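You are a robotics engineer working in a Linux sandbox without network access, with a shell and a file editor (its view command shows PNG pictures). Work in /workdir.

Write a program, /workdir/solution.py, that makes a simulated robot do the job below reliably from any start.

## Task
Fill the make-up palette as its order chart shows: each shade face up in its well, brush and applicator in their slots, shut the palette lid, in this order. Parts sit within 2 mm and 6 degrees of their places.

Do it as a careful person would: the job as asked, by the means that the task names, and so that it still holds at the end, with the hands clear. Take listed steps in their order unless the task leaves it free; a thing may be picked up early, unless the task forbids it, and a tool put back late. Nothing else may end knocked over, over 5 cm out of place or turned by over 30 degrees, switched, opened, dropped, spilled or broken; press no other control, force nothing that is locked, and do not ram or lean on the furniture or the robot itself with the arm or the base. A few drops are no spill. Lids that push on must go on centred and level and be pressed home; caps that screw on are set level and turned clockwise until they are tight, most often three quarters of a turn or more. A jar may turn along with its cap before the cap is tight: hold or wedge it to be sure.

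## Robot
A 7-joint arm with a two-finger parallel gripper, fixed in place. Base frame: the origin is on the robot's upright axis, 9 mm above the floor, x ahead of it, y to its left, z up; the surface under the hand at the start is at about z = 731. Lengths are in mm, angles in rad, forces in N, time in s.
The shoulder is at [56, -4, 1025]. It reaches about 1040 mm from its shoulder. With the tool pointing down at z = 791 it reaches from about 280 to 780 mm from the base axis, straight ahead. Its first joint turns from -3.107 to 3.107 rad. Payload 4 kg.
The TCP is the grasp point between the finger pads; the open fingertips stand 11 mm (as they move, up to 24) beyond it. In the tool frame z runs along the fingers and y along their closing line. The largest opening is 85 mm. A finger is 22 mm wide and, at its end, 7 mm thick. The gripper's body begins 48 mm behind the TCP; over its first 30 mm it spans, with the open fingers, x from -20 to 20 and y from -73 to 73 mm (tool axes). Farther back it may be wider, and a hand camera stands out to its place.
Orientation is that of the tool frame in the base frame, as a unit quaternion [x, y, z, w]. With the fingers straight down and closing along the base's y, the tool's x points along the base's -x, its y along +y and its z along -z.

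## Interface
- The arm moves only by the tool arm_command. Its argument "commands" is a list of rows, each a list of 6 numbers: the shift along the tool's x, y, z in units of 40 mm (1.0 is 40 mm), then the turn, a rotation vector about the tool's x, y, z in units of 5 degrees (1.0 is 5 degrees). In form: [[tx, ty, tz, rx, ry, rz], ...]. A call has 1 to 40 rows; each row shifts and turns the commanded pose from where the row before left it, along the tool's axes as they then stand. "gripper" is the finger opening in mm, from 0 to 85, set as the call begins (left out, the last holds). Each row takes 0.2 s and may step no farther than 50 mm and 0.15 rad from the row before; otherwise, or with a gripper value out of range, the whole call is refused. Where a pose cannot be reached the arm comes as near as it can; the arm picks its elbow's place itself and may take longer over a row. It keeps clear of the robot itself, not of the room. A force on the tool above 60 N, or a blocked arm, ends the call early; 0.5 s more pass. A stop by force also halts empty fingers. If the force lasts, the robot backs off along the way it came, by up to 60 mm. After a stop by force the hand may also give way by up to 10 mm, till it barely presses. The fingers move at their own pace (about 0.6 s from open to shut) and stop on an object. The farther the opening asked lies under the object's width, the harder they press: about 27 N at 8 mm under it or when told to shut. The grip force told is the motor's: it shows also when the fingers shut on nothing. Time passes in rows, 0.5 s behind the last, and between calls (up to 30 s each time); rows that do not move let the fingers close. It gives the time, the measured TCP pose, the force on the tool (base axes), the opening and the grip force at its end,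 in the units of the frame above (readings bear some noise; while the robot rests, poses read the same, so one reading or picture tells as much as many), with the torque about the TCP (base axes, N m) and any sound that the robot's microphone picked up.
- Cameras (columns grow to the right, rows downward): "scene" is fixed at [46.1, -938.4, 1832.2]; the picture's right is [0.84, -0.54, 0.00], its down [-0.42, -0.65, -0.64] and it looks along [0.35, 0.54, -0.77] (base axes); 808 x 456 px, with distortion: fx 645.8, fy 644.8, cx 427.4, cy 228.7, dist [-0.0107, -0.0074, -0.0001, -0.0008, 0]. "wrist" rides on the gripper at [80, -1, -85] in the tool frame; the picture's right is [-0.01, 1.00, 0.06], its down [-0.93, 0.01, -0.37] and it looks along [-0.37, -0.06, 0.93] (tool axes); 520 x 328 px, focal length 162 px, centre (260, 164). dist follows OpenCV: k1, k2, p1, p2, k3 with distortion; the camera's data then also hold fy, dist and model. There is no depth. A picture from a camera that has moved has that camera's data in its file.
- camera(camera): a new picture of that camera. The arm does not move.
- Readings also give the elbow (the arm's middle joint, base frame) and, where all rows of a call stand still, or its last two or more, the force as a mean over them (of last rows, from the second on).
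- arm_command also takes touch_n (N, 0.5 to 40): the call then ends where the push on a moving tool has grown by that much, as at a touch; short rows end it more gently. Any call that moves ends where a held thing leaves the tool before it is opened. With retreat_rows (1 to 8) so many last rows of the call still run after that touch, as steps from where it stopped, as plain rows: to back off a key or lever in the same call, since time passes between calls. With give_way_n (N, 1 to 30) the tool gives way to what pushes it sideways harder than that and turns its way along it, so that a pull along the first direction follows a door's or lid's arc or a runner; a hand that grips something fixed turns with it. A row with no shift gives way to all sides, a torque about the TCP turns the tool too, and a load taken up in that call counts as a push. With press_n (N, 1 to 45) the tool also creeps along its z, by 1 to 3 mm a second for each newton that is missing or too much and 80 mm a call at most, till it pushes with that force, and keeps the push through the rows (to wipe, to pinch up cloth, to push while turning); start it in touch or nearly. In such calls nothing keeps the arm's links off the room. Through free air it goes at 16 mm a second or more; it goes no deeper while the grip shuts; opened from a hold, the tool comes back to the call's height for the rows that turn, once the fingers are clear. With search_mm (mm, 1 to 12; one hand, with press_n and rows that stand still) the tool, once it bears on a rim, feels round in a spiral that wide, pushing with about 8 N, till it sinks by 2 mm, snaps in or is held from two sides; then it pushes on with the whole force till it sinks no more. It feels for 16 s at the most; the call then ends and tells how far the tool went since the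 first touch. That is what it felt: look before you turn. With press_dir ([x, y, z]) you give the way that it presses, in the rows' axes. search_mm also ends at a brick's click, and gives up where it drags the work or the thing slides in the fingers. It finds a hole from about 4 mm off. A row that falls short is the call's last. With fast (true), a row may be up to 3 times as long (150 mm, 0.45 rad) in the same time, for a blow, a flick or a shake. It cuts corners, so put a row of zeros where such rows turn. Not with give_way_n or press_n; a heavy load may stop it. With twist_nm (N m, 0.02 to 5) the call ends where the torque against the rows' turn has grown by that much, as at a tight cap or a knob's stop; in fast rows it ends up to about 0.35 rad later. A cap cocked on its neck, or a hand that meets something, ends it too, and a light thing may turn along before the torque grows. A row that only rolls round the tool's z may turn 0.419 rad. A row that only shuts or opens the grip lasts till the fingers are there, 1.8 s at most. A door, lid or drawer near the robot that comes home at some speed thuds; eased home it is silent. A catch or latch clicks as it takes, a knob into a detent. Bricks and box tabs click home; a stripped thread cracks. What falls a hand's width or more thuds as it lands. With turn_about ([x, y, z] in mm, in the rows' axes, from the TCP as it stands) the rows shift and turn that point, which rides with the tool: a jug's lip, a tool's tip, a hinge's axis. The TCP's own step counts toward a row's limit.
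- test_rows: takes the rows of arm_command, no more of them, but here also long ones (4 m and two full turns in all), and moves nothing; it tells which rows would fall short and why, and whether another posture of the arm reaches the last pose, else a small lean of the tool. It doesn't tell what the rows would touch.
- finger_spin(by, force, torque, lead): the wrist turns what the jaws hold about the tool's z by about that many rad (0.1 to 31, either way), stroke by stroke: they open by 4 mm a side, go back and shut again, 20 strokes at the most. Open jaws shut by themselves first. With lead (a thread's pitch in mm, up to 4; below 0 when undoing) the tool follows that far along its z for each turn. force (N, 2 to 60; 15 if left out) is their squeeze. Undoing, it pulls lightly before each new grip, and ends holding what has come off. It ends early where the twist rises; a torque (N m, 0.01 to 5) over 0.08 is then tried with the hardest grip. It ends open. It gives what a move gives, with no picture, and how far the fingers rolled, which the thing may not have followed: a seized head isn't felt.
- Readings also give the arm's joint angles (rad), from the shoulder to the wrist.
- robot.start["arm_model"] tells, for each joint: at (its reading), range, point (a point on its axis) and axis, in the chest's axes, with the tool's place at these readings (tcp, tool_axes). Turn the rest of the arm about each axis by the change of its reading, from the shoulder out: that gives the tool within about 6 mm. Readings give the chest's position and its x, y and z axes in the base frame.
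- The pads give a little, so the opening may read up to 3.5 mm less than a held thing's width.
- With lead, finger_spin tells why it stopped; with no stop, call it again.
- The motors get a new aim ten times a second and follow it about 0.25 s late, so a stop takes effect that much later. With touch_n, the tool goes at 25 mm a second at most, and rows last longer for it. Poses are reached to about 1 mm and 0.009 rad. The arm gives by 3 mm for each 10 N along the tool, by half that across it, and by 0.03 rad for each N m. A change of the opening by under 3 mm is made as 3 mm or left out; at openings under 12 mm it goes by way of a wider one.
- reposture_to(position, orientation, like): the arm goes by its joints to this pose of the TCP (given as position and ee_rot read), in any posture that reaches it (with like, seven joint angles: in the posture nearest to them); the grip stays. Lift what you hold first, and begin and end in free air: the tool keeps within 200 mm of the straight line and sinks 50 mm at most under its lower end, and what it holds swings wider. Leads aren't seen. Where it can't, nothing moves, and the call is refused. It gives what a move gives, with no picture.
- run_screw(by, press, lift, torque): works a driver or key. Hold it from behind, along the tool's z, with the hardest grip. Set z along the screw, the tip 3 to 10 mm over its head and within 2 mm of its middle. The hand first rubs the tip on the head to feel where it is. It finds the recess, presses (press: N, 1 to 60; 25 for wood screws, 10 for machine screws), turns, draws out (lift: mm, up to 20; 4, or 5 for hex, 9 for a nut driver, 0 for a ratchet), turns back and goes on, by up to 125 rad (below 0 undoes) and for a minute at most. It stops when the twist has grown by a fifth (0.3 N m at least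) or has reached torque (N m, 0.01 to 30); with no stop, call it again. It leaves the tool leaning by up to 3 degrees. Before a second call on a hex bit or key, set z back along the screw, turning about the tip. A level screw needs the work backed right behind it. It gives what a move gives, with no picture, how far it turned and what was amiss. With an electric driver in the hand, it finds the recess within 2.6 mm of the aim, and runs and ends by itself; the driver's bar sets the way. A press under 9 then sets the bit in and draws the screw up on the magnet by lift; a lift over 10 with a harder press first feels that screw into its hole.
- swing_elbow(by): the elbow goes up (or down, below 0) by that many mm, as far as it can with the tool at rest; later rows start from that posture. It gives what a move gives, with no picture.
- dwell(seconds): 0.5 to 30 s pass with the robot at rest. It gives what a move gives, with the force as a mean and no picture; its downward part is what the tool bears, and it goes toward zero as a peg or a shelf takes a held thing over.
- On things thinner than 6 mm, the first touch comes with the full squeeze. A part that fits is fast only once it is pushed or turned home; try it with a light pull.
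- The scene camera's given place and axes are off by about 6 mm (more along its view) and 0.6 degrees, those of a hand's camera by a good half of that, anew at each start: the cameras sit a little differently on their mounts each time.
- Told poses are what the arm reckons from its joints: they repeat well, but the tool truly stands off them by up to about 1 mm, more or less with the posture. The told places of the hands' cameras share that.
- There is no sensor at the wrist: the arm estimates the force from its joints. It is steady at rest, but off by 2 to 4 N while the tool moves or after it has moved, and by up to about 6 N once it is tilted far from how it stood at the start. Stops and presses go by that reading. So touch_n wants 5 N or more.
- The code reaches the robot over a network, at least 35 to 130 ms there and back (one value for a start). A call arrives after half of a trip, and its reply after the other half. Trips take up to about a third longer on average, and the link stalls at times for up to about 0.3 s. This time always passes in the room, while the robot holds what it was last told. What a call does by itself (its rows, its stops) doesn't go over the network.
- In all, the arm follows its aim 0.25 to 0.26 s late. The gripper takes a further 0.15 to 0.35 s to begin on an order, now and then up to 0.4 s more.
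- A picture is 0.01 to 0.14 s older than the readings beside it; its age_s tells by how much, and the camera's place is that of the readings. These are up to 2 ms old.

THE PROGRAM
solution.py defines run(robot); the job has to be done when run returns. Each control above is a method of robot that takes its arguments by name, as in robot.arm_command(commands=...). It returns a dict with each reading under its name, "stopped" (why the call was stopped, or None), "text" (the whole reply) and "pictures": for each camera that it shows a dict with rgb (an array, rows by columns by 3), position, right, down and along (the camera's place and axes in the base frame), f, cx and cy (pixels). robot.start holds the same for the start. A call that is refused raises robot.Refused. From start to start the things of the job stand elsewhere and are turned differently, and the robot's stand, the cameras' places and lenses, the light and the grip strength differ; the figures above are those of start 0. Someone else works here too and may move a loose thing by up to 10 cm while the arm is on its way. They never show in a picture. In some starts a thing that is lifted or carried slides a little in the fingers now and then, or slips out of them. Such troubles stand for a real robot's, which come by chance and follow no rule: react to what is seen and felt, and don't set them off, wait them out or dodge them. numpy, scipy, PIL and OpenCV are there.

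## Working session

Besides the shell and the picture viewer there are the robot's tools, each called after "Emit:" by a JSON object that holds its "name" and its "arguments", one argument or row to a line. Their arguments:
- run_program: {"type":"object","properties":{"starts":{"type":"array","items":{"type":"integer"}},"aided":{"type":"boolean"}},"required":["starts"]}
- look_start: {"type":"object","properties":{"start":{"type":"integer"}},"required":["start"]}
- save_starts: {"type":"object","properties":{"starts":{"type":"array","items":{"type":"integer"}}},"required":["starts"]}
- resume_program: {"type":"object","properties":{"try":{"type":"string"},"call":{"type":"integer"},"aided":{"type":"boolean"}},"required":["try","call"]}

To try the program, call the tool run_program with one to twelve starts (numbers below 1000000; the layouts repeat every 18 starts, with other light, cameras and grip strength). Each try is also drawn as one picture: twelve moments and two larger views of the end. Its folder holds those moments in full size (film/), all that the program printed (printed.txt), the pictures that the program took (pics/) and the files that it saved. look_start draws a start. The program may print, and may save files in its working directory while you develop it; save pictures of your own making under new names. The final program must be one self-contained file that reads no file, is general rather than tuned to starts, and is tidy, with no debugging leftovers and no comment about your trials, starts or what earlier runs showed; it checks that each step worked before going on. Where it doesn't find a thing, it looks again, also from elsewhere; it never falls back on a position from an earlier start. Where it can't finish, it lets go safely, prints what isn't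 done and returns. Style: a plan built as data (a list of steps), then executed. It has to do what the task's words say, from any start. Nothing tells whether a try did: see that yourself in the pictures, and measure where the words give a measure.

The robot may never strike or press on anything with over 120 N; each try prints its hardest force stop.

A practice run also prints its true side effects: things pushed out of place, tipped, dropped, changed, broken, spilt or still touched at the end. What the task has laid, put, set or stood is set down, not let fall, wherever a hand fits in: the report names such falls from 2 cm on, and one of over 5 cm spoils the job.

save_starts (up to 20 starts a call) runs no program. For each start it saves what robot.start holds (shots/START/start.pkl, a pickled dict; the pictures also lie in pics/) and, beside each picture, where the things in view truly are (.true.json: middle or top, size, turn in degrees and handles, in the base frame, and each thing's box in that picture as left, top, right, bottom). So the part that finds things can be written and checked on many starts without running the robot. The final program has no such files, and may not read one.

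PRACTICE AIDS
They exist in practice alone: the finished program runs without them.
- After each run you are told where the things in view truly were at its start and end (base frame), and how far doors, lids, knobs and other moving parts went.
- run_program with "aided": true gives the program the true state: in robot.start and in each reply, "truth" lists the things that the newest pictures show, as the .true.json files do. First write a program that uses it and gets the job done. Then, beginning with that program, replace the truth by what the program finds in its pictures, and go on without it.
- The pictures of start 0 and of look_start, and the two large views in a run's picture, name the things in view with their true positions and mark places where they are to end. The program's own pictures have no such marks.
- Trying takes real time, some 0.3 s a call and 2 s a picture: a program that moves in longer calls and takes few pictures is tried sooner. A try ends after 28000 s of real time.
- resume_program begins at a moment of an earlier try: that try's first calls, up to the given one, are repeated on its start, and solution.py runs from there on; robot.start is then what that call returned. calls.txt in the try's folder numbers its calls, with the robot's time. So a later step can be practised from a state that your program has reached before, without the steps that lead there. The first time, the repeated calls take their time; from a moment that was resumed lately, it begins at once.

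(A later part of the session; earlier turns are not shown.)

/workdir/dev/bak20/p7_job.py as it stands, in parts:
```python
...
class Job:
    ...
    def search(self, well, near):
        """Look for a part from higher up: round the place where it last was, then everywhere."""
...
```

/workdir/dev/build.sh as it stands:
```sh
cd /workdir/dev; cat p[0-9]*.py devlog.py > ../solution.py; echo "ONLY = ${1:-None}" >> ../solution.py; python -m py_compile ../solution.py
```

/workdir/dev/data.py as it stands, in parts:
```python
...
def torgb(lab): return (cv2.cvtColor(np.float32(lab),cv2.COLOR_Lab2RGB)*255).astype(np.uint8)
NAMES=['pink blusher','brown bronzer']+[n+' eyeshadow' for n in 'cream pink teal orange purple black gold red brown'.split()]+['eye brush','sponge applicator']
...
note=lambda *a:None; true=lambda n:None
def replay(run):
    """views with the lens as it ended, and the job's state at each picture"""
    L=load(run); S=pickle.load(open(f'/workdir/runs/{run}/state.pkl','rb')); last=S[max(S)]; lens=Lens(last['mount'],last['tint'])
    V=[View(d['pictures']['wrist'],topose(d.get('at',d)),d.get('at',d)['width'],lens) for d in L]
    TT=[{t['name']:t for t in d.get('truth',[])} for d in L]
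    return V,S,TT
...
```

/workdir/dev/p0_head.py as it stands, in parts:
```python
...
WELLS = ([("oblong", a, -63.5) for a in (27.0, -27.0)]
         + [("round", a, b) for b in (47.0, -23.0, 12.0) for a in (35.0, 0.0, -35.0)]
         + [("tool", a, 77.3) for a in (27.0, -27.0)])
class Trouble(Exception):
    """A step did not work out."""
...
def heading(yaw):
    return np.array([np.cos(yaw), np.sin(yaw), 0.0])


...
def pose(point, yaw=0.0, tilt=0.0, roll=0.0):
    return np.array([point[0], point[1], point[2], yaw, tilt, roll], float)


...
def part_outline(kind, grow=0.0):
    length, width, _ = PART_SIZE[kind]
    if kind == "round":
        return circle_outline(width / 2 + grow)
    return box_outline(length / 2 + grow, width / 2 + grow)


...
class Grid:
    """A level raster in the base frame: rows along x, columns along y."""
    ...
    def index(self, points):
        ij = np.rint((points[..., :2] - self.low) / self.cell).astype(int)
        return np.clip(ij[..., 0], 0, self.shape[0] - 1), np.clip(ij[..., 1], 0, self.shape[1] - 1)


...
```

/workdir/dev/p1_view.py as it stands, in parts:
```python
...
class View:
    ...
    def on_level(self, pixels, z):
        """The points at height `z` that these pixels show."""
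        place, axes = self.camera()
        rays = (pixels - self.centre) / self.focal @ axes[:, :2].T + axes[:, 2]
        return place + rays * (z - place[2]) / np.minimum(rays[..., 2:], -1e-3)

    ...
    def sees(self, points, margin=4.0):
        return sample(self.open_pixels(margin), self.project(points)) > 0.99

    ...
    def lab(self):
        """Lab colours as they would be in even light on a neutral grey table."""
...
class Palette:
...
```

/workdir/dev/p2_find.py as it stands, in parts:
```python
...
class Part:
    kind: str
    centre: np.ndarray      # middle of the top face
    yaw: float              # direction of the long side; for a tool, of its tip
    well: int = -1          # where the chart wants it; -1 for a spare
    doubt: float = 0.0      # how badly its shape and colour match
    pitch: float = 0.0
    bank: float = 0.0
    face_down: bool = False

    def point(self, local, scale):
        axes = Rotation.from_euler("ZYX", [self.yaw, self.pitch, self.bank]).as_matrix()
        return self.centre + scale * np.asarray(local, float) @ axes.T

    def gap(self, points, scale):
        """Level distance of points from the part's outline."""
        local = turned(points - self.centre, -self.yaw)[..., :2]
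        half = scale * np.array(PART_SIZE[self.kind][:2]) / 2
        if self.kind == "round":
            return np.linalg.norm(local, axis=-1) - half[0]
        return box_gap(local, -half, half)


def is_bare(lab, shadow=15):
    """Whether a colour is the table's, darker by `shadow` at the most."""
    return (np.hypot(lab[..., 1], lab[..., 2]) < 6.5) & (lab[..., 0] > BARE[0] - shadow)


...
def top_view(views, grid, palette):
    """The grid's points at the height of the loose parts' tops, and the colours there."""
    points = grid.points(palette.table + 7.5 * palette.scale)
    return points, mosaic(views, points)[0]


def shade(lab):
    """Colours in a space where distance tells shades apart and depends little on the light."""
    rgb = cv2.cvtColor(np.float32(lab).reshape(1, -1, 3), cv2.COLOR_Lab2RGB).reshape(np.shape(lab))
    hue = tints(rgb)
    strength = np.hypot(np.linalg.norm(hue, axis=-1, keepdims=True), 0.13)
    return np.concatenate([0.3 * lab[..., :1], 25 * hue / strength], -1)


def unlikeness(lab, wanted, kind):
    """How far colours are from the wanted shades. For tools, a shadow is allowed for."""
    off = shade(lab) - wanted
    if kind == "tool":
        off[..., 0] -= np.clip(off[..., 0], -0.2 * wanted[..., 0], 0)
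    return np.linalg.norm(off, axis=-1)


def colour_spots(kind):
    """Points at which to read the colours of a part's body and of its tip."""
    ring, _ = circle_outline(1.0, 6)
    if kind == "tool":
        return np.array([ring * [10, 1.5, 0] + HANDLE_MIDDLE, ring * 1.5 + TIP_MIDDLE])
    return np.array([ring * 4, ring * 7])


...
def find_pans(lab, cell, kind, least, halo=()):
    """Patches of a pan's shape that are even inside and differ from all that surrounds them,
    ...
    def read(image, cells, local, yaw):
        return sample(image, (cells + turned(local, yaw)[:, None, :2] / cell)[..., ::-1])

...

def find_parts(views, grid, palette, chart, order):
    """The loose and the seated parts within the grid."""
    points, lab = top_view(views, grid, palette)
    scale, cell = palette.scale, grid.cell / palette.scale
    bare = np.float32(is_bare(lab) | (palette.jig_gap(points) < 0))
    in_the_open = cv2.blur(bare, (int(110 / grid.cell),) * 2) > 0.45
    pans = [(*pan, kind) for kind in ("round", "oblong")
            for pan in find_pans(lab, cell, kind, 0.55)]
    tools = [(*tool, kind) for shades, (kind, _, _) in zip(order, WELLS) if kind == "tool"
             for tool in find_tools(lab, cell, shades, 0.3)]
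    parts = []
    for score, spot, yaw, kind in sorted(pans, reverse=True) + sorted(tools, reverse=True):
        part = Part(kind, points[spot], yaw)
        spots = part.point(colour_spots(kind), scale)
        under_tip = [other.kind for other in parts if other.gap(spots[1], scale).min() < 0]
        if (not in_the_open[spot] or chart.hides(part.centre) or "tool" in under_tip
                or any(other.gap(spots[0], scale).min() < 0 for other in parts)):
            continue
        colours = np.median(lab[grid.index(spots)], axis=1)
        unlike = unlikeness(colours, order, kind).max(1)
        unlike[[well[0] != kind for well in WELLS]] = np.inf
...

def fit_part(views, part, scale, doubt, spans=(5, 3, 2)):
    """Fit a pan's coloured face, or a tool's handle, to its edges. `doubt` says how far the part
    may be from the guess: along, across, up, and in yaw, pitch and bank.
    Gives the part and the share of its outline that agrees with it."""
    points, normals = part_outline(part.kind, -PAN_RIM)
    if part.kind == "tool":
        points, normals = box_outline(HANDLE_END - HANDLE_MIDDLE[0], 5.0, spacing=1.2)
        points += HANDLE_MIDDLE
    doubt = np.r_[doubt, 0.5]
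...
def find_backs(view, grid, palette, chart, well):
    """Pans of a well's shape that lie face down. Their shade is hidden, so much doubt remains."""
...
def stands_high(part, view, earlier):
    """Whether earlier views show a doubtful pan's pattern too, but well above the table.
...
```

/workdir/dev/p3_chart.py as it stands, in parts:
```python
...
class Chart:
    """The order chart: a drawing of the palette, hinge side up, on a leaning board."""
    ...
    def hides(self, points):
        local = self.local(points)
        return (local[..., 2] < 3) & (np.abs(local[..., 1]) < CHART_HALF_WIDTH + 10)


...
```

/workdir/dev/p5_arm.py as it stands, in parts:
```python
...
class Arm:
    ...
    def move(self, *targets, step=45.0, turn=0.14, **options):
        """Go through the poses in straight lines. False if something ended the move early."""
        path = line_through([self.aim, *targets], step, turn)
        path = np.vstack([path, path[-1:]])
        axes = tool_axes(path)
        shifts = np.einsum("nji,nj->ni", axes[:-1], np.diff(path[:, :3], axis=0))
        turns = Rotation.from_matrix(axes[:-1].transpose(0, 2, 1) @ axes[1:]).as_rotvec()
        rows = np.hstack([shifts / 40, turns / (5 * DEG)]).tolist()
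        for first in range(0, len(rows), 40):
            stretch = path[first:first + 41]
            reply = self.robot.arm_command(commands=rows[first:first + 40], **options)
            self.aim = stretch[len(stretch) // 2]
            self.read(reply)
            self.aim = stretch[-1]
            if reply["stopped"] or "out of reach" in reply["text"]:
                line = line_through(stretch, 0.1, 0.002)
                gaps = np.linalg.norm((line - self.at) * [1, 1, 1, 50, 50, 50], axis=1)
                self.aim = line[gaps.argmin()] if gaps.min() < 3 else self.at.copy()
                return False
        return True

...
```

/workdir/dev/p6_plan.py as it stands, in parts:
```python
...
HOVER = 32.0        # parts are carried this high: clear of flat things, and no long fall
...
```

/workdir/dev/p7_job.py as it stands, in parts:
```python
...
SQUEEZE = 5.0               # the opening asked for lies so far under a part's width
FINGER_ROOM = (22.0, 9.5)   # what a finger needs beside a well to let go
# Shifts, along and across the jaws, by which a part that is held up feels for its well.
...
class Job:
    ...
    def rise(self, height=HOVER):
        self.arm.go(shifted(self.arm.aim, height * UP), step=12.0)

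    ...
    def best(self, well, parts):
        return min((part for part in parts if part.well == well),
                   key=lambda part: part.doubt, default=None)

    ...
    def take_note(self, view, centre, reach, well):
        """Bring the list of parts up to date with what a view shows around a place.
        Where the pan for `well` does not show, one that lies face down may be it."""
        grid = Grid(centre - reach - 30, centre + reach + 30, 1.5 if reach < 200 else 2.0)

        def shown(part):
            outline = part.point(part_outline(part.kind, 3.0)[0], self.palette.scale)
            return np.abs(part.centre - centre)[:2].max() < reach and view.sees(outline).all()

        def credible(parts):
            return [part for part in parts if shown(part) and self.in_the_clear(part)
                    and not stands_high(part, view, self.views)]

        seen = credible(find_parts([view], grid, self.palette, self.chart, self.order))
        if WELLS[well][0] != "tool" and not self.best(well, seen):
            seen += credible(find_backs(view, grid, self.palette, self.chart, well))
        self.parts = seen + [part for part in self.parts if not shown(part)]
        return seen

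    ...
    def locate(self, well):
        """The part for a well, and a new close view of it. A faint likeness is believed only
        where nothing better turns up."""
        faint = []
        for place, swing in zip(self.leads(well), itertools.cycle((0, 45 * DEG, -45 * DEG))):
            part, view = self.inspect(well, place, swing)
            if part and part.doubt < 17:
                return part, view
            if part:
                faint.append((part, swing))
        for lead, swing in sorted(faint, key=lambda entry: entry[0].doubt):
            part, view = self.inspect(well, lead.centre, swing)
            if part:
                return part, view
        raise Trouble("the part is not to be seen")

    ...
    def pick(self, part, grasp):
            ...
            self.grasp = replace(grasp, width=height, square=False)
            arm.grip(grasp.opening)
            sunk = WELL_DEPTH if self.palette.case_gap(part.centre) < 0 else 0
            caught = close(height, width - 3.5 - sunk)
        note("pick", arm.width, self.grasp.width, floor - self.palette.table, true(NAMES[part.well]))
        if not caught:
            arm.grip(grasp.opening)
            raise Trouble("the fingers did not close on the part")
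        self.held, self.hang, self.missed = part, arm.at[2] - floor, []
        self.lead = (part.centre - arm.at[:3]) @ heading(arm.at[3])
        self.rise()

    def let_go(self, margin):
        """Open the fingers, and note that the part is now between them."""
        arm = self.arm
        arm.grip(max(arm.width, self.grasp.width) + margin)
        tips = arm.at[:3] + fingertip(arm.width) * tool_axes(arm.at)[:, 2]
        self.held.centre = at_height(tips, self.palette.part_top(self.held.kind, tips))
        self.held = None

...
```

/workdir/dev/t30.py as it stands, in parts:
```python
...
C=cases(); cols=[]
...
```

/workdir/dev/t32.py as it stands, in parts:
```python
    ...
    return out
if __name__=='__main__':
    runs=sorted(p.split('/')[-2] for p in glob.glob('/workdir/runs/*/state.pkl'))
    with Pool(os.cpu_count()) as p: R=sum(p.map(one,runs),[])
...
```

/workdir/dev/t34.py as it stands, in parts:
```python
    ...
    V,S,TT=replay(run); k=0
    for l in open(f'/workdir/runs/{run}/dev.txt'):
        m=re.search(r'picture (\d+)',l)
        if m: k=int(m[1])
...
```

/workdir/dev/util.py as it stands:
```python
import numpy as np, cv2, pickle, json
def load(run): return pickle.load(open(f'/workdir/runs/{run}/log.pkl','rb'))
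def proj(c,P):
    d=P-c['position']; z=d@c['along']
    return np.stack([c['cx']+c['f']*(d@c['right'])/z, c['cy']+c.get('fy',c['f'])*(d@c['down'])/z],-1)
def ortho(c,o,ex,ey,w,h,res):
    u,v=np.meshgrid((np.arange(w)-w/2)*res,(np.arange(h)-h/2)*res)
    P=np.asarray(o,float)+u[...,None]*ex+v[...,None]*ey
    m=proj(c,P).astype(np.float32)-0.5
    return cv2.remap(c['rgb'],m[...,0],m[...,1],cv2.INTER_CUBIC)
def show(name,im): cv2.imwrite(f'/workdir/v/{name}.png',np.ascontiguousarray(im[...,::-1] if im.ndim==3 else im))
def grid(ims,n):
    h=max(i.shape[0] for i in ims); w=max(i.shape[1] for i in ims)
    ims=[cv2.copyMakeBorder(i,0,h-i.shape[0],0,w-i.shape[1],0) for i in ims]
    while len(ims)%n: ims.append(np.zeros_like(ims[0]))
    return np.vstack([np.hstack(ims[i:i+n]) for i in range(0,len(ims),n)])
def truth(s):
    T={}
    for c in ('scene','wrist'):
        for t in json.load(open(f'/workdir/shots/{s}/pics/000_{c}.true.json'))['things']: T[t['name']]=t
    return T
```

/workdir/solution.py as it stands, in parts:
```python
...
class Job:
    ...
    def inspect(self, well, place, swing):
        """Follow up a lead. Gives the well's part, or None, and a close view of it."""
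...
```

```bash
cd /workdir; ls runs/046_start720031 runs/046_start720031/film; sed -n 50,150p runs/046_start720031/calls.txt | tr '\n' ';' | sed 's/arm_command/a/g'; ls runs/046_start720031/pics | head -70 | tr '\n' ' '
```

```text
runs/046_start720031:
calls.txt
film
film.png
pics
printed.txt
solution.py

runs/046_start720031/film:
00_0s.png
01_44s.png
02_68s.png
03_106s.png
04_149s.png
05_211s.png
06_264s.png
07_363s.png
08_502s.png
09_654s.png
10_725s.png
11_850s.png
50 84.2 s a;51 85.6 s a;52 85.7 s camera;53 86.8 s reposture_to;54 88.3 s a;55 90.6 s a;56 94.1 s a;57 95.2 s a;58 97.0 s a;59 97.8 s a;60 99.2 s a;61 102.5 s a;62 102.6 s camera;63 103.8 s a;64 106.3 s a;65 106.4 s camera;66 107.9 s a;67 108.8 s a;68 110.4 s a;69 110.5 s camera;70 111.9 s a;71 113.4 s a;72 114.4 s a;73 114.5 s camera;74 115.7 s a;75 115.9 s camera;76 118.6 s a;77 118.7 s camera;78 122.0 s a;79 122.1 s camera;80 124.8 s a;81 124.9 s camera;82 128.0 s a;83 128.1 s camera;84 131.2 s a;85 131.3 s camera;86 132.9 s a;87 134.6 s a;88 136.0 s a;89 136.1 s camera;90 137.2 s reposture_to;91 138.4 s a;92 141.3 s a;93 145.0 s a;94 146.0 s a;95 148.1 s a;96 148.9 s a;97 150.3 s a;98 152.1 s a;99 153.6 s a;100 154.5 s reposture_to;101 155.7 s a;102 158.4 s a;103 159.6 s a;104 159.7 s camera;105 160.8 s reposture_to;106 162.0 s a;107 164.7 s a;108 168.4 s a;109 169.4 s a;110 171.9 s a;111 172.8 s a;112 174.2 s a;113 176.0 s a;114 177.4 s a;115 178.6 s reposture_to;116 179.9 s a;117 182.5 s a;118 183.9 s a;119 184.0 s camera;120 186.1 s a;121 186.2 s camera;122 188.9 s a;123 189.0 s camera;124 192.2 s a;125 192.3 s camera;126 195.1 s a;127 195.2 s camera;128 196.9 s a;129 198.9 s a;130 200.3 s a;131 200.4 s camera;132 201.5 s reposture_to;133 202.7 s a;134 204.3 s a;135 208.3 s a;136 209.3 s a;137 211.4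 s a;138 212.2 s a;139 213.6 s a;140 216.3 s a;141 219.5 s a;142 219.7 s camera;143 220.9 s a;144 222.5 s a;145 222.7 s camera;146 224.1 s a;147 225.1 s a;148 227.4 s a;149 228.6 s a;150 228.7 s camera;000_scene.json 000_scene.png 000_wrist.json 000_wrist.png 004_wrist.json 004_wrist.png 006_wrist.json 006_wrist.png 009_wrist.json 009_wrist.png 011_wrist.json 011_wrist.png 014_wrist.json 014_wrist.png 016_wrist.json 016_wrist.png 019_wrist.json 019_wrist.png 021_wrist.json 021_wrist.png 024_wrist.json 024_wrist.png 026_wrist.json 026_wrist.png 029_wrist.json 029_wrist.png 031_wrist.json 031_wrist.png 033_wrist.json 033_wrist.png 036_wrist.json 036_wrist.png 045_wrist.json 045_wrist.png 060_wrist.json 060_wrist.png 065_wrist.json 065_wrist.png 077_wrist.json 077_wrist.png 081_wrist.json 081_wrist.png 085_wrist.json 085_wrist.png 090_wrist.json 090_wrist.png 092_wrist.json 092_wrist.png 095_wrist.json 095_wrist.png 097_wrist.json 097_wrist.png 099_wrist.json 099_wrist.png 102_wrist.json 102_wrist.png 104_wrist.json 104_wrist.png 109_wrist.json 109_wrist.png 127_wrist.json 127_wrist.png 144_wrist.json 144_wrist.png 146_wrist.json 146_wrist.png 149_wrist.json 149_wrist.png 151_wrist.json 151_wrist.png 
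```

View /workdir/runs/046_start720031/film.png

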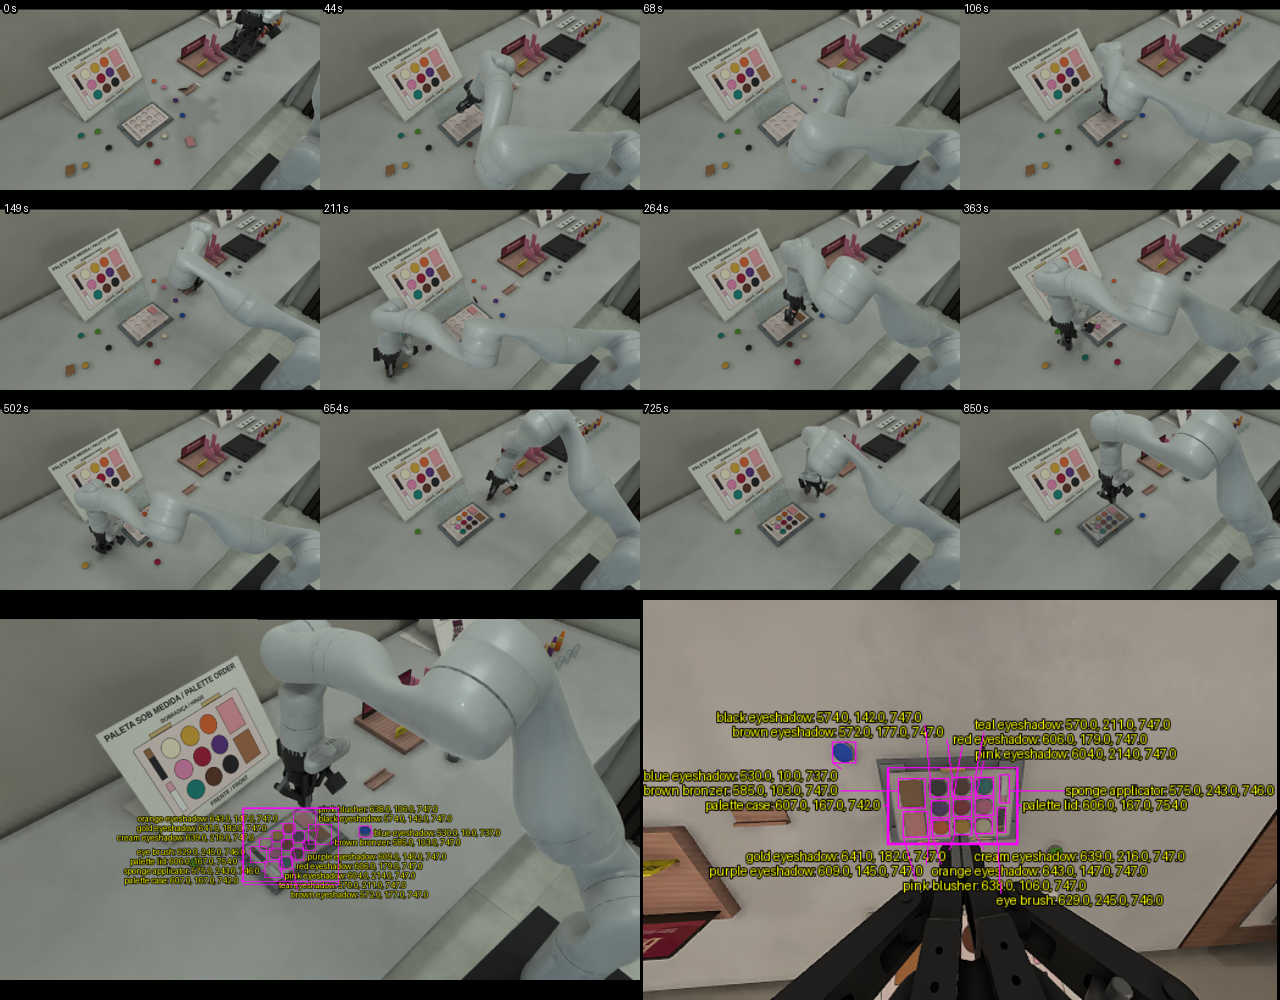

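```bash
cd /workdir; bash dev/build.sh "[0,1]"
```

```text
(no output)
```

Emit:
{"name": "run_program", "arguments": {
  "starts": [720031],
  "aided": true
}}

```text
start 720031: the program ran to its end; ended at 220 s after 145 calls; force stops 0; side effects: none; picture: runs/047_start720031/film.png
truly, at the start (base frame, mm): cream eyeshadow middle [496.0, 149.0, 737.0], turned 148.0 degrees; gold eyeshadow middle [588.0, 480.0, 737.0], turned 22.0 degrees; orange eyeshadow middle [801.0, -33.0, 737.0], turned 20.0 degrees; pink eyeshadow middle [729.0, -43.0, 737.0], turned -13.0 degrees; red eyeshadow middle [419.0, 250.0, 737.0], turned -38.0 degrees; purple eyeshadow middle [621.0, -29.0, 737.0], turned -59.0 degrees; teal eyeshadow middle [728.0, 429.0, 737.0], turned 125.0 degrees; brown eyeshadow middle [502.0, 225.0, 737.0], turned 72.0 degrees; black eyeshadow middle [599.0, 368.0, 737.0], turned 171.0 degrees; pink blusher middle [405.0, 81.0, 737.0], turned 66.0 degrees; brown bronzer middle [608.0, 534.0, 737.0], turned -111.0 degrees; eye brush middle [656.0, -107.0, 743.0], turned -50.0 degrees; sponge applicator middle [636.0, -196.0, 736.0], turned -81.0 degrees; palette lid middle [697.0, 173.0, 803.0], turned to 112.2 degrees (shut 0.0, open 125.0); blue eyeshadow middle [530.0, 10.0, 737.0], turned -139.0 degrees; grey swab cup middle [565.0, -351.0, 753.0], turned -138.0 degrees
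truly, at the end (base frame, mm): 
truly, parts that move: palette lid turns from 0 (shut) to 125 (open) degrees: 112.2 at the start, 112.2 to 113.1 on the way, 113.1 at the end
Setback in step 'fill the front oblong well': stopped in row 6: the arm was blocked; the commanded pose is now the measured one
The palette is filled and shut.
```

```bash
cd /workdir; cp dev/final_v4.py solution.py; grep -vE "^ +#|^route" runs/047_start720031/dev.txt | cut -c1-170 | head -70
```

```text
STEP free the wrist
STEP find the palette
palette Pal([606.7 167.  745.2] y3.83 s1.000) 1.27 0.95 2824 Lens(mount=array([-0.78,  1.18, -6.02, -0.01,  0.  ,  0.  ]), tint=array([ 0.06,  0.01, -0.07], dtype=float32
STEP read the order chart
STEP find the parts
lid 112.0 TRUE [112.2] Chart(centre=array([885.04, 199.6 , 844.77]), yaw=np.float64(0.19586257102702317), slope=np.float64(1.0265396316638755), scale=np.float64(1.5905115
P(round [529.9   8.1 738.2] y0.0 w-1 d11.6 p0.0 b0.0) 
P(round [619.7 -29.8 738.2] y0.0 w6 d4.3 p0.0 b0.0) 
P(round [597.8 367.5 738.2] y0.0 w7 d4.1 p0.0 b0.0) 
P(round [495.9 147.9 738.2] y0.0 w2 d6.3 p0.0 b0.0) 
P(round [418.1 249.7 738.2] y0.0 w9 d6.3 p0.0 b0.0) 
P(round [501.9 225.7 738.2] y0.0 w10 d7.3 p0.0 b0.0) 
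P(round [729.5 -43.8 738.2] y0.0 w3 d5.9 p0.0 b0.0) 
P(oblong [404.1  80.  738.2] y150.0 w0 d7.1 p0.0 b0.0) 
P(round [587.8 481.3 738.2] y0.0 w8 d8.0 p0.0 b0.0) 
P(round [701.6 361.5 738.2] y0.0 w-1 d14.8 p0.0 b0.0) 
P(round [727.5 429.4 738.2] y0.0 w4 d8.6 p0.0 b0.0) 
P(round [799.4 -33.8 738.2] y0.0 w5 d8.9 p0.0 b0.0) 
P(round [ 286.3 -437.1  738.2] y0.0 w7 d15.5 p0.0 b0.0) 
P(tool [ 636.9 -197.4  736.2] y7.5 w12 d9.1 p0.0 b0.0) 
P(tool [ 659.  -110.9  736.2] y60.0 w11 d15.9 p0.0 b0.0) 
P(tool [ 791.7 -553.1  736.2] y315.0 w12 d20.4 p0.0 b0.0)
STEP feel the palette's height
rim Pal([606.7 167.  745.2] y3.83 s1.000) Pal([606.4 166.9 747.7] y3.81 s0.989) Lens(mount=array([-0.55,  2.86, -5.76, -0.  ,  0.  ,  0.  ]), tint=array([ 0.06,  0.01, -0
STEP fill the hinge-side oblong well
locate 0 P(oblong [404.5  80.5 740.8] y150.0 w0 d6.6 p0.0 b0.0)
fitted P(oblong [405.1  81.1 740.8] y155.9 w0 d6.6 p0.0 b0.0) False TRUE [[405.0, 81.0, 737.0], 66.0, 0]
grasp G([405.1  81.1 753.5] [-24.   0.   0.] w33.6 o49 tw0 True)
floor 0.42
pick 33.7 33.63 0.42 TRUE [[405.0, 81.0, 737.0], 66.0, 0]
refit Pal([607.5 166.4 747.7] y3.76 s0.989) 0.67 379 TRUE [[607.0, 167.0, 742.0], -86.0, 0]
held 0 -0.1 0 0 0 1 [636.94 105.92 769.99] TRUE [[636.0, 106.0, 765.0], 94.0, 0]
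down 0.17
in 0.17 [0. 0. 0.] TRUE [[638.0, 105.0, 748.0], 94.0, 0]
leave pink blusher G([405.1  81.1 753.5] [-24.   0.   0.] w33.6 o49 tw0 True)
cling pink blusher 21.45 3.3 36.7 TRUE [[637.0, 105.0, 747.0], 94.0, 0] [[21, 19, 21, 23, 20, 16, 18, 22, 23, 22, 20, 18, 14, 12, 11, 10], [27, 29, 25, 21, 19, 17, 17, 21
refit Pal([606.8 166.6 747.7] y3.73 s0.989) 0.74 813 TRUE [[607.0, 167.0, 742.0], -86.0, 0]
seat 0 [ 1.36 -0.48 -1.94] [-0.16  1.27 -0.12] -1.41 0.91 1.97 TRUE [[637.0, 105.0, 747.0], 94.0, 0]
STEP fill the front oblong well
locate 1 P(oblong [ 633.8 -153.   740.8] y90.0 w1 d15.5 p0.0 b0.0)
fitted P(oblong [ 633.7 -152.1  740.8] y93.2 w1 d15.5 p0.0 b0.0) False TRUE [[608.0, 534.0, 737.0], -111.0, 0]
grasp G([ 633.7 -152.1  753.5] [-87.   0.   0.] w33.6 o49 tw0 True)
floor 0.72
pick 34.0 33.63 0.72 TRUE [[608.0, 534.0, 737.0], -111.0, 0]
TROUBLE stopped in row 6: the arm was blocked; the commanded pose is now the measured one
locate 1 None
locate 1 None
locate 1 P(oblong [607.5 533.4 740.8] y160.0 w1 d7.0 p0.0 b0.0)
fitted P(oblong [607.5 533.6 740.8] y158.4 w1 d7.0 p0.0 b0.0) False TRUE [[608.0, 534.0, 737.0], -111.0, 0]
grasp G([606.5 531.2 753.6] [68. 16.  0.] w45.5 o61 tw90 False)
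floor 0.25
pick 45.2 45.5 2.57 TRUE [[608.0, 534.0, 737.0], -111.0, 0]
aside 0.0 -1.0 [ 1.14  1.11  1.09  1.7   1.71 -1.1   1.69] TRUE [[608.0, 534.0, 737.0], -111.0, 0]
leave brown bronzer G([606.5 531.2 753.6] [68. 16.  0.] w45.5 o61 tw90 False)
cling brown bronzer 37.74 9 54.4 TRUE [[608.0, 534.0, 737.0], -111.0, 0] [[20, 29, 34, 36, 36, 37, 37, 37, 37, 38, 38, 38, 38, 38, 36, 32], [20, 29, 34, 36, 37, 38, 39, 3
locate 1 P(oblong [518.2 338.1 740.8] y160.0 w1 d4.6 p0.0 b0.0)
fitted P(oblong [519.2 337.5 740.8] y159.7 w1 d4.6 p0.0 b0.0) False TRUE [[608.0, 534.0, 737.0], -111.0, 0]
grasp G([519.2 337.5 753.5] [-20.   0.   0.] w33.6 o49 tw0 True)
floor 0.62
pick 33.7 33.63 0.62 TRUE [[608.0, 534.0, 737.0], -111.0, 0]
refit Pal([606.3 165.  747.7] y3.41 s0.989) 0.7 214 TRUE [[607.0, 167.0, 742.0], -86.0, 0]
held 1 -0.3 0 0 0 1 [583.98 101.69 771.19] TRUE [[608.0, 534.0, 737.0], -111.0, 0]
down 0.07
in 0.07 [0. 0. 0.] TRUE [[608.0, 534.0, 737.0], -111.0, 0]
leave brown bronzer G([519.2 337.5 753.5] [-20.   0.   0.] w33.6 o49 tw0 True)
cling brown bronzer 21.38 3.3 36.7 TRUE [[608.0, 534.0, 737.0], -111.0, 0] [[24, 23, 21, 18, 18, 18, 17, 19, 22, 23, 21, 18, 12, 7, 7, 8], [23, 23, 22, 21, 19, 16, 15, 17
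refit Pal([606.2 165.6 747.7] y3.81 s0.989) 0.86 844 TRUE [[607.0, 167.0, 742.0], -86.0, 0]
seat 1 [ 0.51 -0.01  0.64] [-0.2   1.58  1.  ] 1.53 0.94 1.34 TRUE [[608.0, 534.0, 737.0], -111.0, 0]
```

```bash
cd /workdir/dev; grep -nE "picture|STEP|locate" ../runs/047_start720031/dev.txt | awk '{printf "%s ", $0; if (NR%8==0) print ""}' | sed 's/  */ /g' | cut -c1-260; cat > t35.py <<'E'
from data import *
run='047_start720031'
V,S,TT=replay(run); s=S[20]; P=Palette(*s['palette']); C=Chart(*s['chart']); order=s['order']
c=np.array([608,534,P.table+7.5]); f=np.array([634,-153,P.table+7.5])
print(order[1])
ims=[]
def probe(views,c,tag):
    g=Grid(c-100,c+100,2.0); pts,lab=top_view(views,g,P)
    bare=np.float32(is_bare(lab))
    for sc,spot,yaw in find_pans(lab,2/P.scale,'oblong',0.3):
        if np.linalg.norm(pts[spot]-c)<25:
            part=Part('oblong',pts[spot],yaw); col=np.median(lab[g.index(part.point(colour_spots('oblong'),P.scale))],axis=1)
            print(tag,pts[spot],round(sc,2),unlikeness(col,order,'oblong').max(1)[:2],shade(col)[0],col[0],bare[g.index(part.point(part_outline('oblong',9.)[0],P.scale))].mean().round(2),cv2.blur(bare,(55,55))[spot].round(2),C.hides(pts[spot]))
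    ims.append(cv2.resize(torgb(lab),(200,200)))
probe(V[1:15],c,'stock')
for n in range(1,len(V)):
    if V[n].sees(c[None])[0] and n<33: probe([V[n]],c,n)
for n in (25,26): probe([V[n]],f,('false',n))
show('a',grid(ims,7))
E
python t35.py
```

```text
1:STEP free the wrist 3:STEP find the palette 6: #3 picture 1 9: #5 picture 2 12: #7 picture 3 15: #9 picture 4 18: #11 picture 5 21: #13 picture 6 
24: #15 picture 7 27: #17 picture 8 30: #19 picture 9 33: #21 picture 10 36: #23 picture 11 39: #25 picture 12 41:STEP read the order chart 44: #27 picture 13 
47: #29 picture 14 48:STEP find the parts 66:STEP feel the palette's height 73:STEP fill the hinge-side oblong well 77: #36 picture 15 78:locate 0 P(oblong [404.5 80.5 740.8] y150.0 w0 d6.6 p0.0 b0.0) 94: #46 picture 16 102: #49 picture 17 
105: #52 picture 18 111: #56 picture 19 114: #58 picture 20 117:STEP fill the front oblong well 120: #60 picture 21 123: #62 picture 22 126: #64 picture 23 129: #66 picture 24 
132: #68 picture 25 137: #72 picture 26 138:locate 1 P(oblong [ 633.8 -153. 740.8] y90.0 w1 d15.5 p0.0 b0.0) 161: #87 picture 27 162:locate 1 None 165: #89 picture 28 168: #91 picture 29 173: #95 picture 30 
174:locate 1 None 177: #97 picture 31 180: #99 picture 32 185: #103 picture 33 186:locate 1 P(oblong [607.5 533.4 740.8] y160.0 w1 d7.0 p0.0 b0.0) 205: #114 picture 34 208: #117 picture 35 215: #122 picture 36 
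216:locate 1 P(oblong [518.2 338.1 740.8] y160.0 w1 d4.6 p0.0 b0.0) 232: #132 picture 37 240: #135 picture 38 244: #139 picture 39 250: #143 picture 40 253: #145 picture 41 
[[ 12.9   15.9   -1.23 -14.67]
 [ 13.    15.93  -1.25 -14.67]]
stock [608.   534.   740.28] 0.56 [13.26  1.33] [ 12.51  15.23  -0.25 -14.98] [41.7  11.87 27.99] 0.91 0.82 False
1 [608.   530.   740.28] 0.43 [13.36  1.53] [ 12.3   15.15  -0.22 -14.93] [40.99 11.64 27.65] 0.84 0.81 False
2 [602.   528.   740.28] 0.49 [13.27  1.6 ] [ 12.07  15.1   -0.36 -14.75] [40.24 11.64 26.82] 1.0 0.8 False
3 [606.   532.   740.28] 0.57 [13.32  1.39] [ 12.6   15.21  -0.17 -15.05] [42.   11.74 28.22] 1.0 0.82 False
4 [608.   534.   740.28] 0.48 [13.24  1.33] [ 12.5   15.18  -0.25 -14.93] [41.66 11.71 27.65] 1.0 0.83 False
8 [608.   534.   740.28] 0.61 [13.34  1.41] [ 12.47  15.24  -0.21 -15.03] [41.55 11.91 28.26] 0.94 0.82 False
11 [608.   534.   740.28] 0.56 [13.13  1.21] [ 12.62  15.3   -0.33 -14.97] [42.08 12.11 28.01] 0.8 0.8 False
14 [608.   536.   740.28] 0.69 [13.45  1.43] [ 12.62  15.29  -0.09 -15.21] [42.06 12.02 29.18] 0.99 0.82 False
21 [608.   532.   740.28] 0.41 [13.23  1.44] [ 12.5   15.02  -0.21 -14.8 ] [41.65 11.11 26.73] 0.81 0.82 False
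22 [604.   528.   740.28] 0.48 [13.63  1.94] [ 12.11  15.06  -0.11 -14.96] [40.38 11.38 27.67] 1.0 0.8 False
23 [606.   532.   740.28] 0.56 [13.6   1.59] [ 12.39  15.19  -0.01 -15.18] [41.32 11.69 28.91] 1.0 0.82 False
24 [610.   534.   740.28] 0.51 [13.17  1.32] [ 12.6   15.25  -0.29 -14.95] [42.   11.9  27.82] 0.94 0.82 False
29 [608.   530.   740.28] 0.43 [13.21  1.57] [ 12.28  15.11  -0.35 -14.76] [40.94 11.58 26.81] 0.83 0.81 False
31 [604.   528.   740.28] 0.5 [13.51  1.68] [ 12.08  15.03  -0.14 -14.89] [40.27 11.28 27.3 ] 1.0 0.8 False
32 [606.   532.   740.28] 0.6 [13.52  1.51] [ 12.45  15.21  -0.06 -15.15] [41.49 11.76 28.78] 1.0 0.82 False
('false', 25) [ 632.   -149.    740.28] 0.57 [9.17 5.84] [ 14.34  13.16  -3.08 -10.08] [47.79  9.65 11.46] 0.81 0.71 False
('false', 26) [ 632.   -149.    740.28] 0.57 [9.57 6.56] [13.19 12.68 -3.05 -9.63] [43.97  9.25 10.75] 0.81 0.71 False
```

View /workdir/v/a.png

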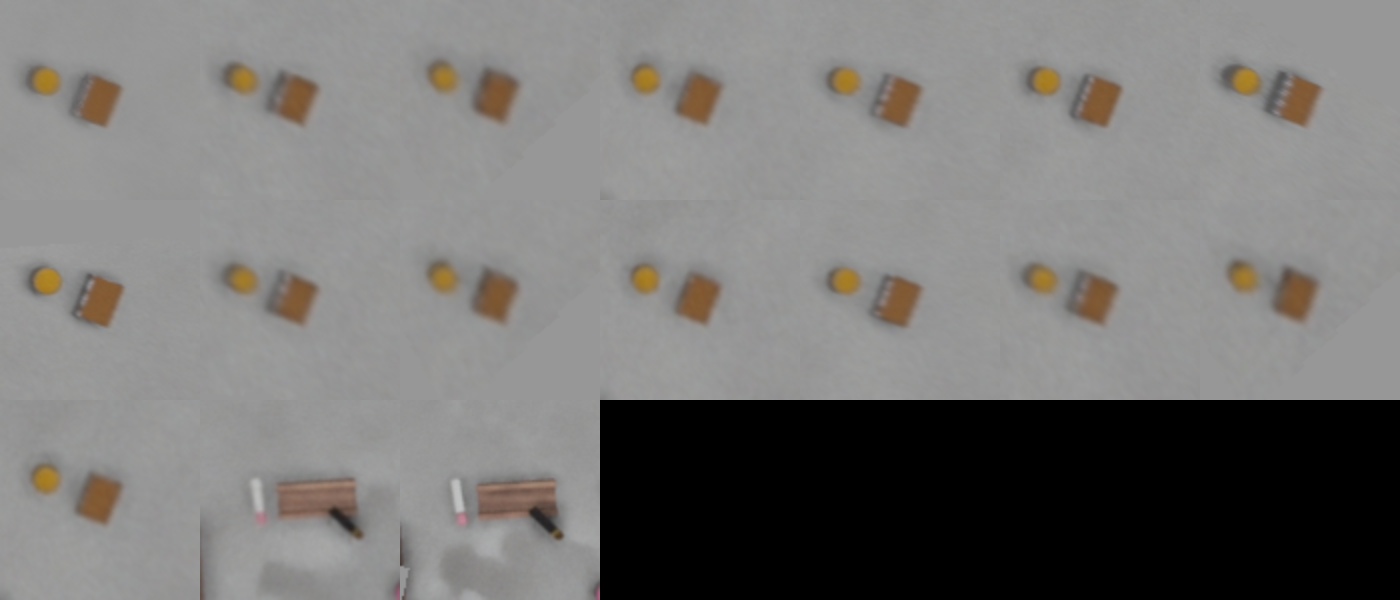

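```bash
cd /workdir/dev; sed -n 138,162p ../runs/047_start720031/dev.txt | cut -c1-170; cat > t36.py <<'E'
import glob,re,numpy as np,collections
D=collections.defaultdict(list)
for f in sorted(glob.glob('/workdir/runs/*/dev.txt')):
    run=f.split('/')[-2]
    if int(run[:3])<20: continue
    for l in open(f):
        if l.startswith('fitted P(') and 'TRUE' in l:
            kind=l.split('(')[1].split()[0]
            c=np.array([float(x) for x in re.findall(r'-?[\d.]+',l.split('[')[1].split(']')[0])]); d=float(re.search(r' d([\d.]+)',l)[1]); w=int(re.search(r' w(-?\d+)',l)[1])
            t=eval(l[l.index('TRUE')+5:]); real=np.linalg.norm(np.array(t[0][:2])-c[:2])<8
            if t[2]!=180 or not real: D[kind,bool(real)].append((d,run,w))
for k,v in D.items():
    d=np.array([x[0] for x in v]); print(k,len(d),np.percentile(d,[0,10,50,90,99,100]).round(1), sorted(v)[-8:] if k[1] else '')
E
python t36.py
```

```text
locate 1 P(oblong [ 633.8 -153.   740.8] y90.0 w1 d15.5 p0.0 b0.0)
fitted P(oblong [ 633.7 -152.1  740.8] y93.2 w1 d15.5 p0.0 b0.0) False TRUE [[608.0, 534.0, 737.0], -111.0, 0]
   #73 repo 0 {} t 115.0 [666.2, -159.5, 862.6] w 85.1 F [0.3, -0.1, -1.3] q7 0.6   
   #74 arm_ 1 {'gripper': 48.6} t 116.3 [666.1, -159.5, 862.8] w 48.4 F [0.2, -0.2, -1.4] q7 0.6   
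route [[634.0, -152.0, 785.0]]
   #75 arm_ 10 {} t 118.9 [633.3, -152.2, 785.5] w 48.4 F [0.5, -1.2, 1.6] q7 -0.5   
grasp G([ 633.7 -152.1  753.5] [-87.   0.   0.] w33.6 o49 tw0 True)
   #76 arm_ 17 {'touch_n': 6} t 122.7 [634.4, -151.8, 754.2] w 48.4 F [0.7, 0.7, 2.0] q7 -0.5 in row 16: the force on the tool changed b  
floor 0.72
   #77 arm_ 2 {} t 123.7 [634.0, -151.5, 759.6] w 48.4 F [0.2, -2.0, -2.1] q7 -0.5   
   #78 arm_ 1 {'gripper': 28.6} t 125.7 [634.1, -151.5, 759.5] w 34.0 F [-2.1, 1.5, -1.0] q7 -0.5   
   #79 arm_ 1 {'gripper': 28.6} t 126.5 [634.0, -151.5, 759.4] w 34.0 F [2.1, -1.8, 0.6] q7 -0.5   
pick 34.0 33.63 0.72 TRUE [[608.0, 534.0, 737.0], -111.0, 0]
   #80 arm_ 4 {} t 128.0 [634.3, -151.4, 759.5] w 34.0 F [24.5, -3.4, -35.3] q7 -0.5   
route [[584.0, 102.0, 789.0]]
   #81 arm_ 17 {} t 129.7 [630.6, -118.9, 771.6] w 28.8 F [3.5, 2.7, -0.6] q7 -0.2 in row 6: the arm was blocked; the command  {'stops so far': 1}
TROUBLE stopped in row 6: the arm was blocked; the commanded pose is now the measured one
   #82 arm_ 3 {} t 131.0 [632.4, -146.5, 786.4] w 28.8 F [1.1, 0.2, -0.3] q7 -0.2   {'stops so far': 1}
   #83 repo 0 {} t 132.0 [630.8, -118.7, 795.0] w 28.4 F [1.2, 0.9, -1.2] q7 -0.2   {'stops so far': 1}
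   #84 arm_ 1 {'gripper': 42.6} t 133.2 [630.7, -118.9, 795.0] w 42.8 F [0.8, 0.3, 0.8] q7 -0.2   {'stops so far': 1}
route [[666.0, -128.0, 863.0]]
   #85 arm_ 9 {} t 135.6 [665.5, -129.0, 863.3] w 42.8 F [-0.3, 0.9, -1.5] q7 0.6   {'stops so far': 1}
   #86 arm_ 1 {'gripper': 85.0} t 137.6 [666.0, -127.9, 862.9] w 84.8 F [2.9, -1.8, -1.3] q7 0.6   {'stops so far': 1}
   #87 picture 27
locate 1 None
('oblong', True) 150 [ 2.3  3.8  5.8  7.  19.7 19.9] [(8.1, '038_start5414', 0), (8.1, '038_start5417', 1), (8.2, '020_start42', 0), (9.1, '038_start5407', 0), (19.6, '042_start5432', 0), (19.6, '042_start5432', 0), (19.8, '042_start5432', 0), (19.9, '042_start5432', 0)]
('round', True) 348 [ 1.7  2.9  4.1  6.7 10.  11.8] [(8.9, '038_start5417', 2), (9.2, '020_start19', 5), (9.7, '020_start48', 2), (9.7, '021_start47', 2), (10.2, '021_start38', 7), (10.3, '021_start40', 2), (10.8, '020_start40', 2), (11.8, '038_start5414', 2)]
('tool', True) 94 [ 3.6  4.9  7.2 11.6 15.9 18. ] [(12.2, '033_start26', 11), (12.3, '026_start227', 12), (12.5, '020_start19', 12), (12.8, '021_start47', 12), (13.0, '033_start26', 11), (13.3, '021_start40', 12), (15.7, '033_start3006', 12), (18.0, '020_start40', 12)]
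('tool', False) 3 [18.7 18.9 19.6 20.4 20.6 20.6] 
('round', False) 73 [ 5.5  7.7  9.7 12.7 16.3 19.7] 
('oblong', False) 8 [ 4.6 12.2 19.5 19.8 19.9 19.9] 
```

```bash
cd /workdir/dev && python - <<'E'
s=open('p2_find.py').read()
s=s.replace('''    face_down: bool = False

''','''    face_down: bool = False

    @property
    def faint(self):
        """Whether something else could look as much like the part."""
        return self.doubt > (17 if self.kind == "tool" else 12.5)

''')
s=s.replace('''            for pan in find_pans(lab, cell, kind, 0.55)]
''','''            for pan in find_pans(lab, cell, kind, 0.4)]
''')
s=s.replace('''    parts = []
    for score, spot, yaw, kind in sorted(pans, reverse=True) + sorted(tools, reverse=True):
''','''    finds = sorted(pans, reverse=True) + sorted(tools, reverse=True)
    finds.sort(key=lambda find: find[3] != "tool" and find[0] < 0.55)    # blurred pans go last
    parts = []
    for score, spot, yaw, kind in finds:
''')
open('p2_find.py','w').write(s)
s=open('p7_job.py').read()
s=s.replace('''        if WELLS[well][0] != "tool" and not self.best(well, seen):
            seen += credible(find_backs(view, grid, self.palette, self.chart, well))
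''','''        if WELLS[well][0] != "tool" and all(part.faint for part in seen if part.well == well):
            seen += credible(find_backs(view, grid, self.palette, self.chart, well))
        for part, grasp in itertools.product(seen, self.missed):
            if part.faint and part.gap(grasp.pose[:3], self.palette.scale) < 15:
                part.doubt += 5
''')
s=s.replace('''            if part and part.doubt < 17:
''','''            if part and not part.faint:
''')
s=s.replace('''        self.held, self.hang, self.missed = part, arm.at[2] - floor, []
        self.lead = (part.centre - arm.at[:3]) @ heading(arm.at[3])
        self.rise()
''','''        self.held, self.hang = part, arm.at[2] - floor
        self.lead = (part.centre - arm.at[:3]) @ heading(arm.at[3])
        self.rise(TEST_LIFT)
        note("lift", arm.aim[2] - arm.at[2])
        if arm.aim[2] - arm.at[2] > 0.6 * TEST_LIFT:
            self.rise(-TEST_LIFT)
            self.let_go(9)
            raise Trouble("the thing in the fingers is fixed in place")
        self.missed = []
        self.rise(HOVER - TEST_LIFT)
''')
s=s.replace('''FINGER_ROOM =''','''TEST_LIFT = 6.0             # so short a lift only pulls lightly on a thing that is fixed
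FINGER_ROOM =''')
open('p7_job.py','w').write(s)
E
cat > t37.py <<'E'
from data import *
import re, os
from multiprocessing import Pool
new=find_parts
src=open('/workdir/dev/bak45/p2_find.py').read(); a=src.index('def find_parts'); b=src.index('def fit_part'); exec(src[a:b]); old=find_parts
def one(run):
    out=[]
    try: V,S,TT=replay(run)
    except Exception as e: return out
    if not TT[0]: return out
    n=0; first=None; looks=[]
    for l in open(f'/workdir/runs/{run}/dev.txt'):
        m=re.search(r'picture (\d+)',l)
        if m: n=int(m[1])
        if l.startswith('STEP find the parts'): first=n
        if l.startswith('locate') and first: looks.append(n)
    if not first or first+1 not in S: return out
    s=S[first+1]
    if s['order'] is None or np.shape(s['order'])!=(13,2,4): return out
    C=Chart(*s['chart']); order=s['order']
    def judge(parts,T):
        res=[]
        for p in parts:
            if p.well<0 or NAMES[p.well] not in T: continue
            res.append((p.well,round(float(p.doubt),1),p.centre[:2].round(),bool(np.linalg.norm(np.array(T[NAMES[p.well]]['centre'][:2])-p.centre[:2])<12)))
        return res
    for n in looks[:6]:
        P=Palette(*S[n]['palette']); c=V[n].on_level(V[n].centre,P.table); g=Grid(c-160,c+160,1.5); T={}
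        for t in TT[:n+1]: T.update(t)
        ps=[p for p in new([V[n]],g,P,C,order) if V[n].sees(p.point(part_outline(p.kind,3.)[0],P.scale)).all() and np.abs(p.centre-c)[:2].max()<130 and not stands_high(p,V[n],V[1:first+1])]
        out.append((run,n,None,judge(ps,T)))
    V[0].lens.mount[:]=S[first]['mount']; P=Palette(*S[first]['palette']); T={}
    for t in TT[:first+1]: T.update(t)
    g=Grid((230,-720),(930,740),2.0)
    out.append((run,0,judge(old(V[1:first+1],g,P,C,order),T),judge(new(V[1:first+1],g,P,C,order),T)))
    return out
if __name__=='__main__':
    runs=sorted(p.split('/')[-2] for p in glob.glob('/workdir/runs/*/state.pkl')); seen=set(); use=[]
    for r in runs[::-1]:
        if r[3:] not in seen and r[:3] not in('044','045'): seen.add(r[3:]); use.append(r)
    with Pool(2) as p: R=sum(p.map(one,use,1),[])
    pickle.dump(R,open('t37.pkl','wb'))
    def bad(res):
        o=[]
        for w in range(13):
            c=sorted([x for x in res if x[0]==w],key=lambda x:x[1])
            if not c: o.append((w,None))
            elif not c[0][3]: o.append(c[0][:3])
        return o
    k=0
    for run,n,a,b in R:
        if n==0:
            k+=1
            if bad(a) or bad(b): print(run,bad(a),'->',bad(b))
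    print(k,'false in stock',sum(not x[3] for r in R if r[1]==0 for x in r[2]),sum(not x[3] for r in R if r[1]==0 for x in r[3]))
    F=[(x[1],x[0],r[0],r[1],x[2].tolist()) for r in R if r[1] for x in r[3] if not x[3] and x[0]<11]
    print(len([r for r in R if r[1]]),len(F)); [print(f) for f in sorted(F)[:25]]
E
time python t37.py 2>&1 | tail -60
```

```text
047_start720031 [(1, None)] -> []
043_start5430 [(12, 18.5, array([ 583., -117.]))] -> [(12, 18.5, array([ 583., -117.]))]
022_start66 [(12, 16.7, array([ 583., -115.]))] -> [(12, 16.7, array([ 583., -115.]))]
020_start48 [(12, 17.3, array([ 583., -117.]))] -> [(12, 17.3, array([ 583., -117.]))]
018_start30 [(12, 17.9, array([ 583., -115.]))] -> [(12, 17.9, array([ 583., -115.]))]
017_start2 [(12, 11.7, array([ 913., -521.]))] -> [(12, 11.7, array([ 913., -521.]))]
017_start12 [(12, 17.4, array([ 585., -117.]))] -> [(12, 17.4, array([ 585., -117.]))]
66 false in stock 80 150
343 72
(4.6, 1, '047_start720031', 36, [519.0, 338.0])
(12.6, 1, '033_start26', 16, [565.0, -279.0])
(13.4, 7, '015_start6', 22, [623.0, 6.0])
(13.6, 1, '043_start5432', 15, [620.0, -268.0])
(13.7, 7, '015_start6', 22, [553.0, 9.0])
(13.7, 7, '026_start227', 32, [516.0, 108.0])
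(14.0, 7, '015_start6', 22, [586.0, 8.0])
(14.0, 7, '038_start5400', 27, [412.0, -669.0])
(14.2, 7, '021_start47', 28, [516.0, 117.0])
(14.2, 7, '041_start5424', 31, [512.0, -387.0])
(14.3, 1, '020_start42', 26, [567.0, -213.0])
(14.3, 1, '021_start38', 27, [609.0, -119.0])
(14.3, 1, '026_start221', 33, [614.0, -158.0])
(14.3, 1, '026_start221', 33, [616.0, -188.0])
(14.5, 7, '015_start6', 26, [528.0, 9.0])
(14.6, 1, '020_start42', 16, [565.0, -212.0])
(14.7, 7, '015_start6', 26, [588.0, 5.0])
(14.7, 7, '038_start5417', 27, [546.0, -148.0])
(14.7, 7, '038_start5417', 27, [551.0, -93.0])
(14.8, 1, '018_start108', 21, [524.0, -481.0])
(14.8, 7, '038_start5417', 26, [539.0, -216.0])
(14.9, 1, '041_start5423', 33, [610.0, -155.0])
(14.9, 7, '015_start6', 21, [505.0, 26.0])
(15.0, 1, '015_start6', 26, [567.0, -217.0])
(15.0, 1, '015_start6', 26, [567.0, -183.0])
real	1m34.411s
user	2m54.296s
sys	0m7.762s
```

```bash
cd /workdir/dev && python - <<'E'
s=open('p2_find.py').read()
s=s.replace('''        """Whether something else could look as much like the part."""
        return self.doubt > (17 if self.kind == "tool" else 12.5)
''','''        """Whether some other thing could look as much like the part as this does."""
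        return self.doubt > {"round": 12, "oblong": 10.5, "tool": 17}[self.kind]
''')
open('p2_find.py','w').write(s)
E
cd ..; bash dev/build.sh "[0,1]"; cat >> solution.py <<'E'
_l2 = Job.locate; _dec = []
def _dlocate(self, well):
    if well == 1 and not _dec:
        _dec.append(1)
        part, view = self.inspect(1, np.array([634, -153, 740.]), 0)
        if part: return part, view
    return _l2(self, well)
Job.locate = _dlocate
E
```

```text
(no output)
```

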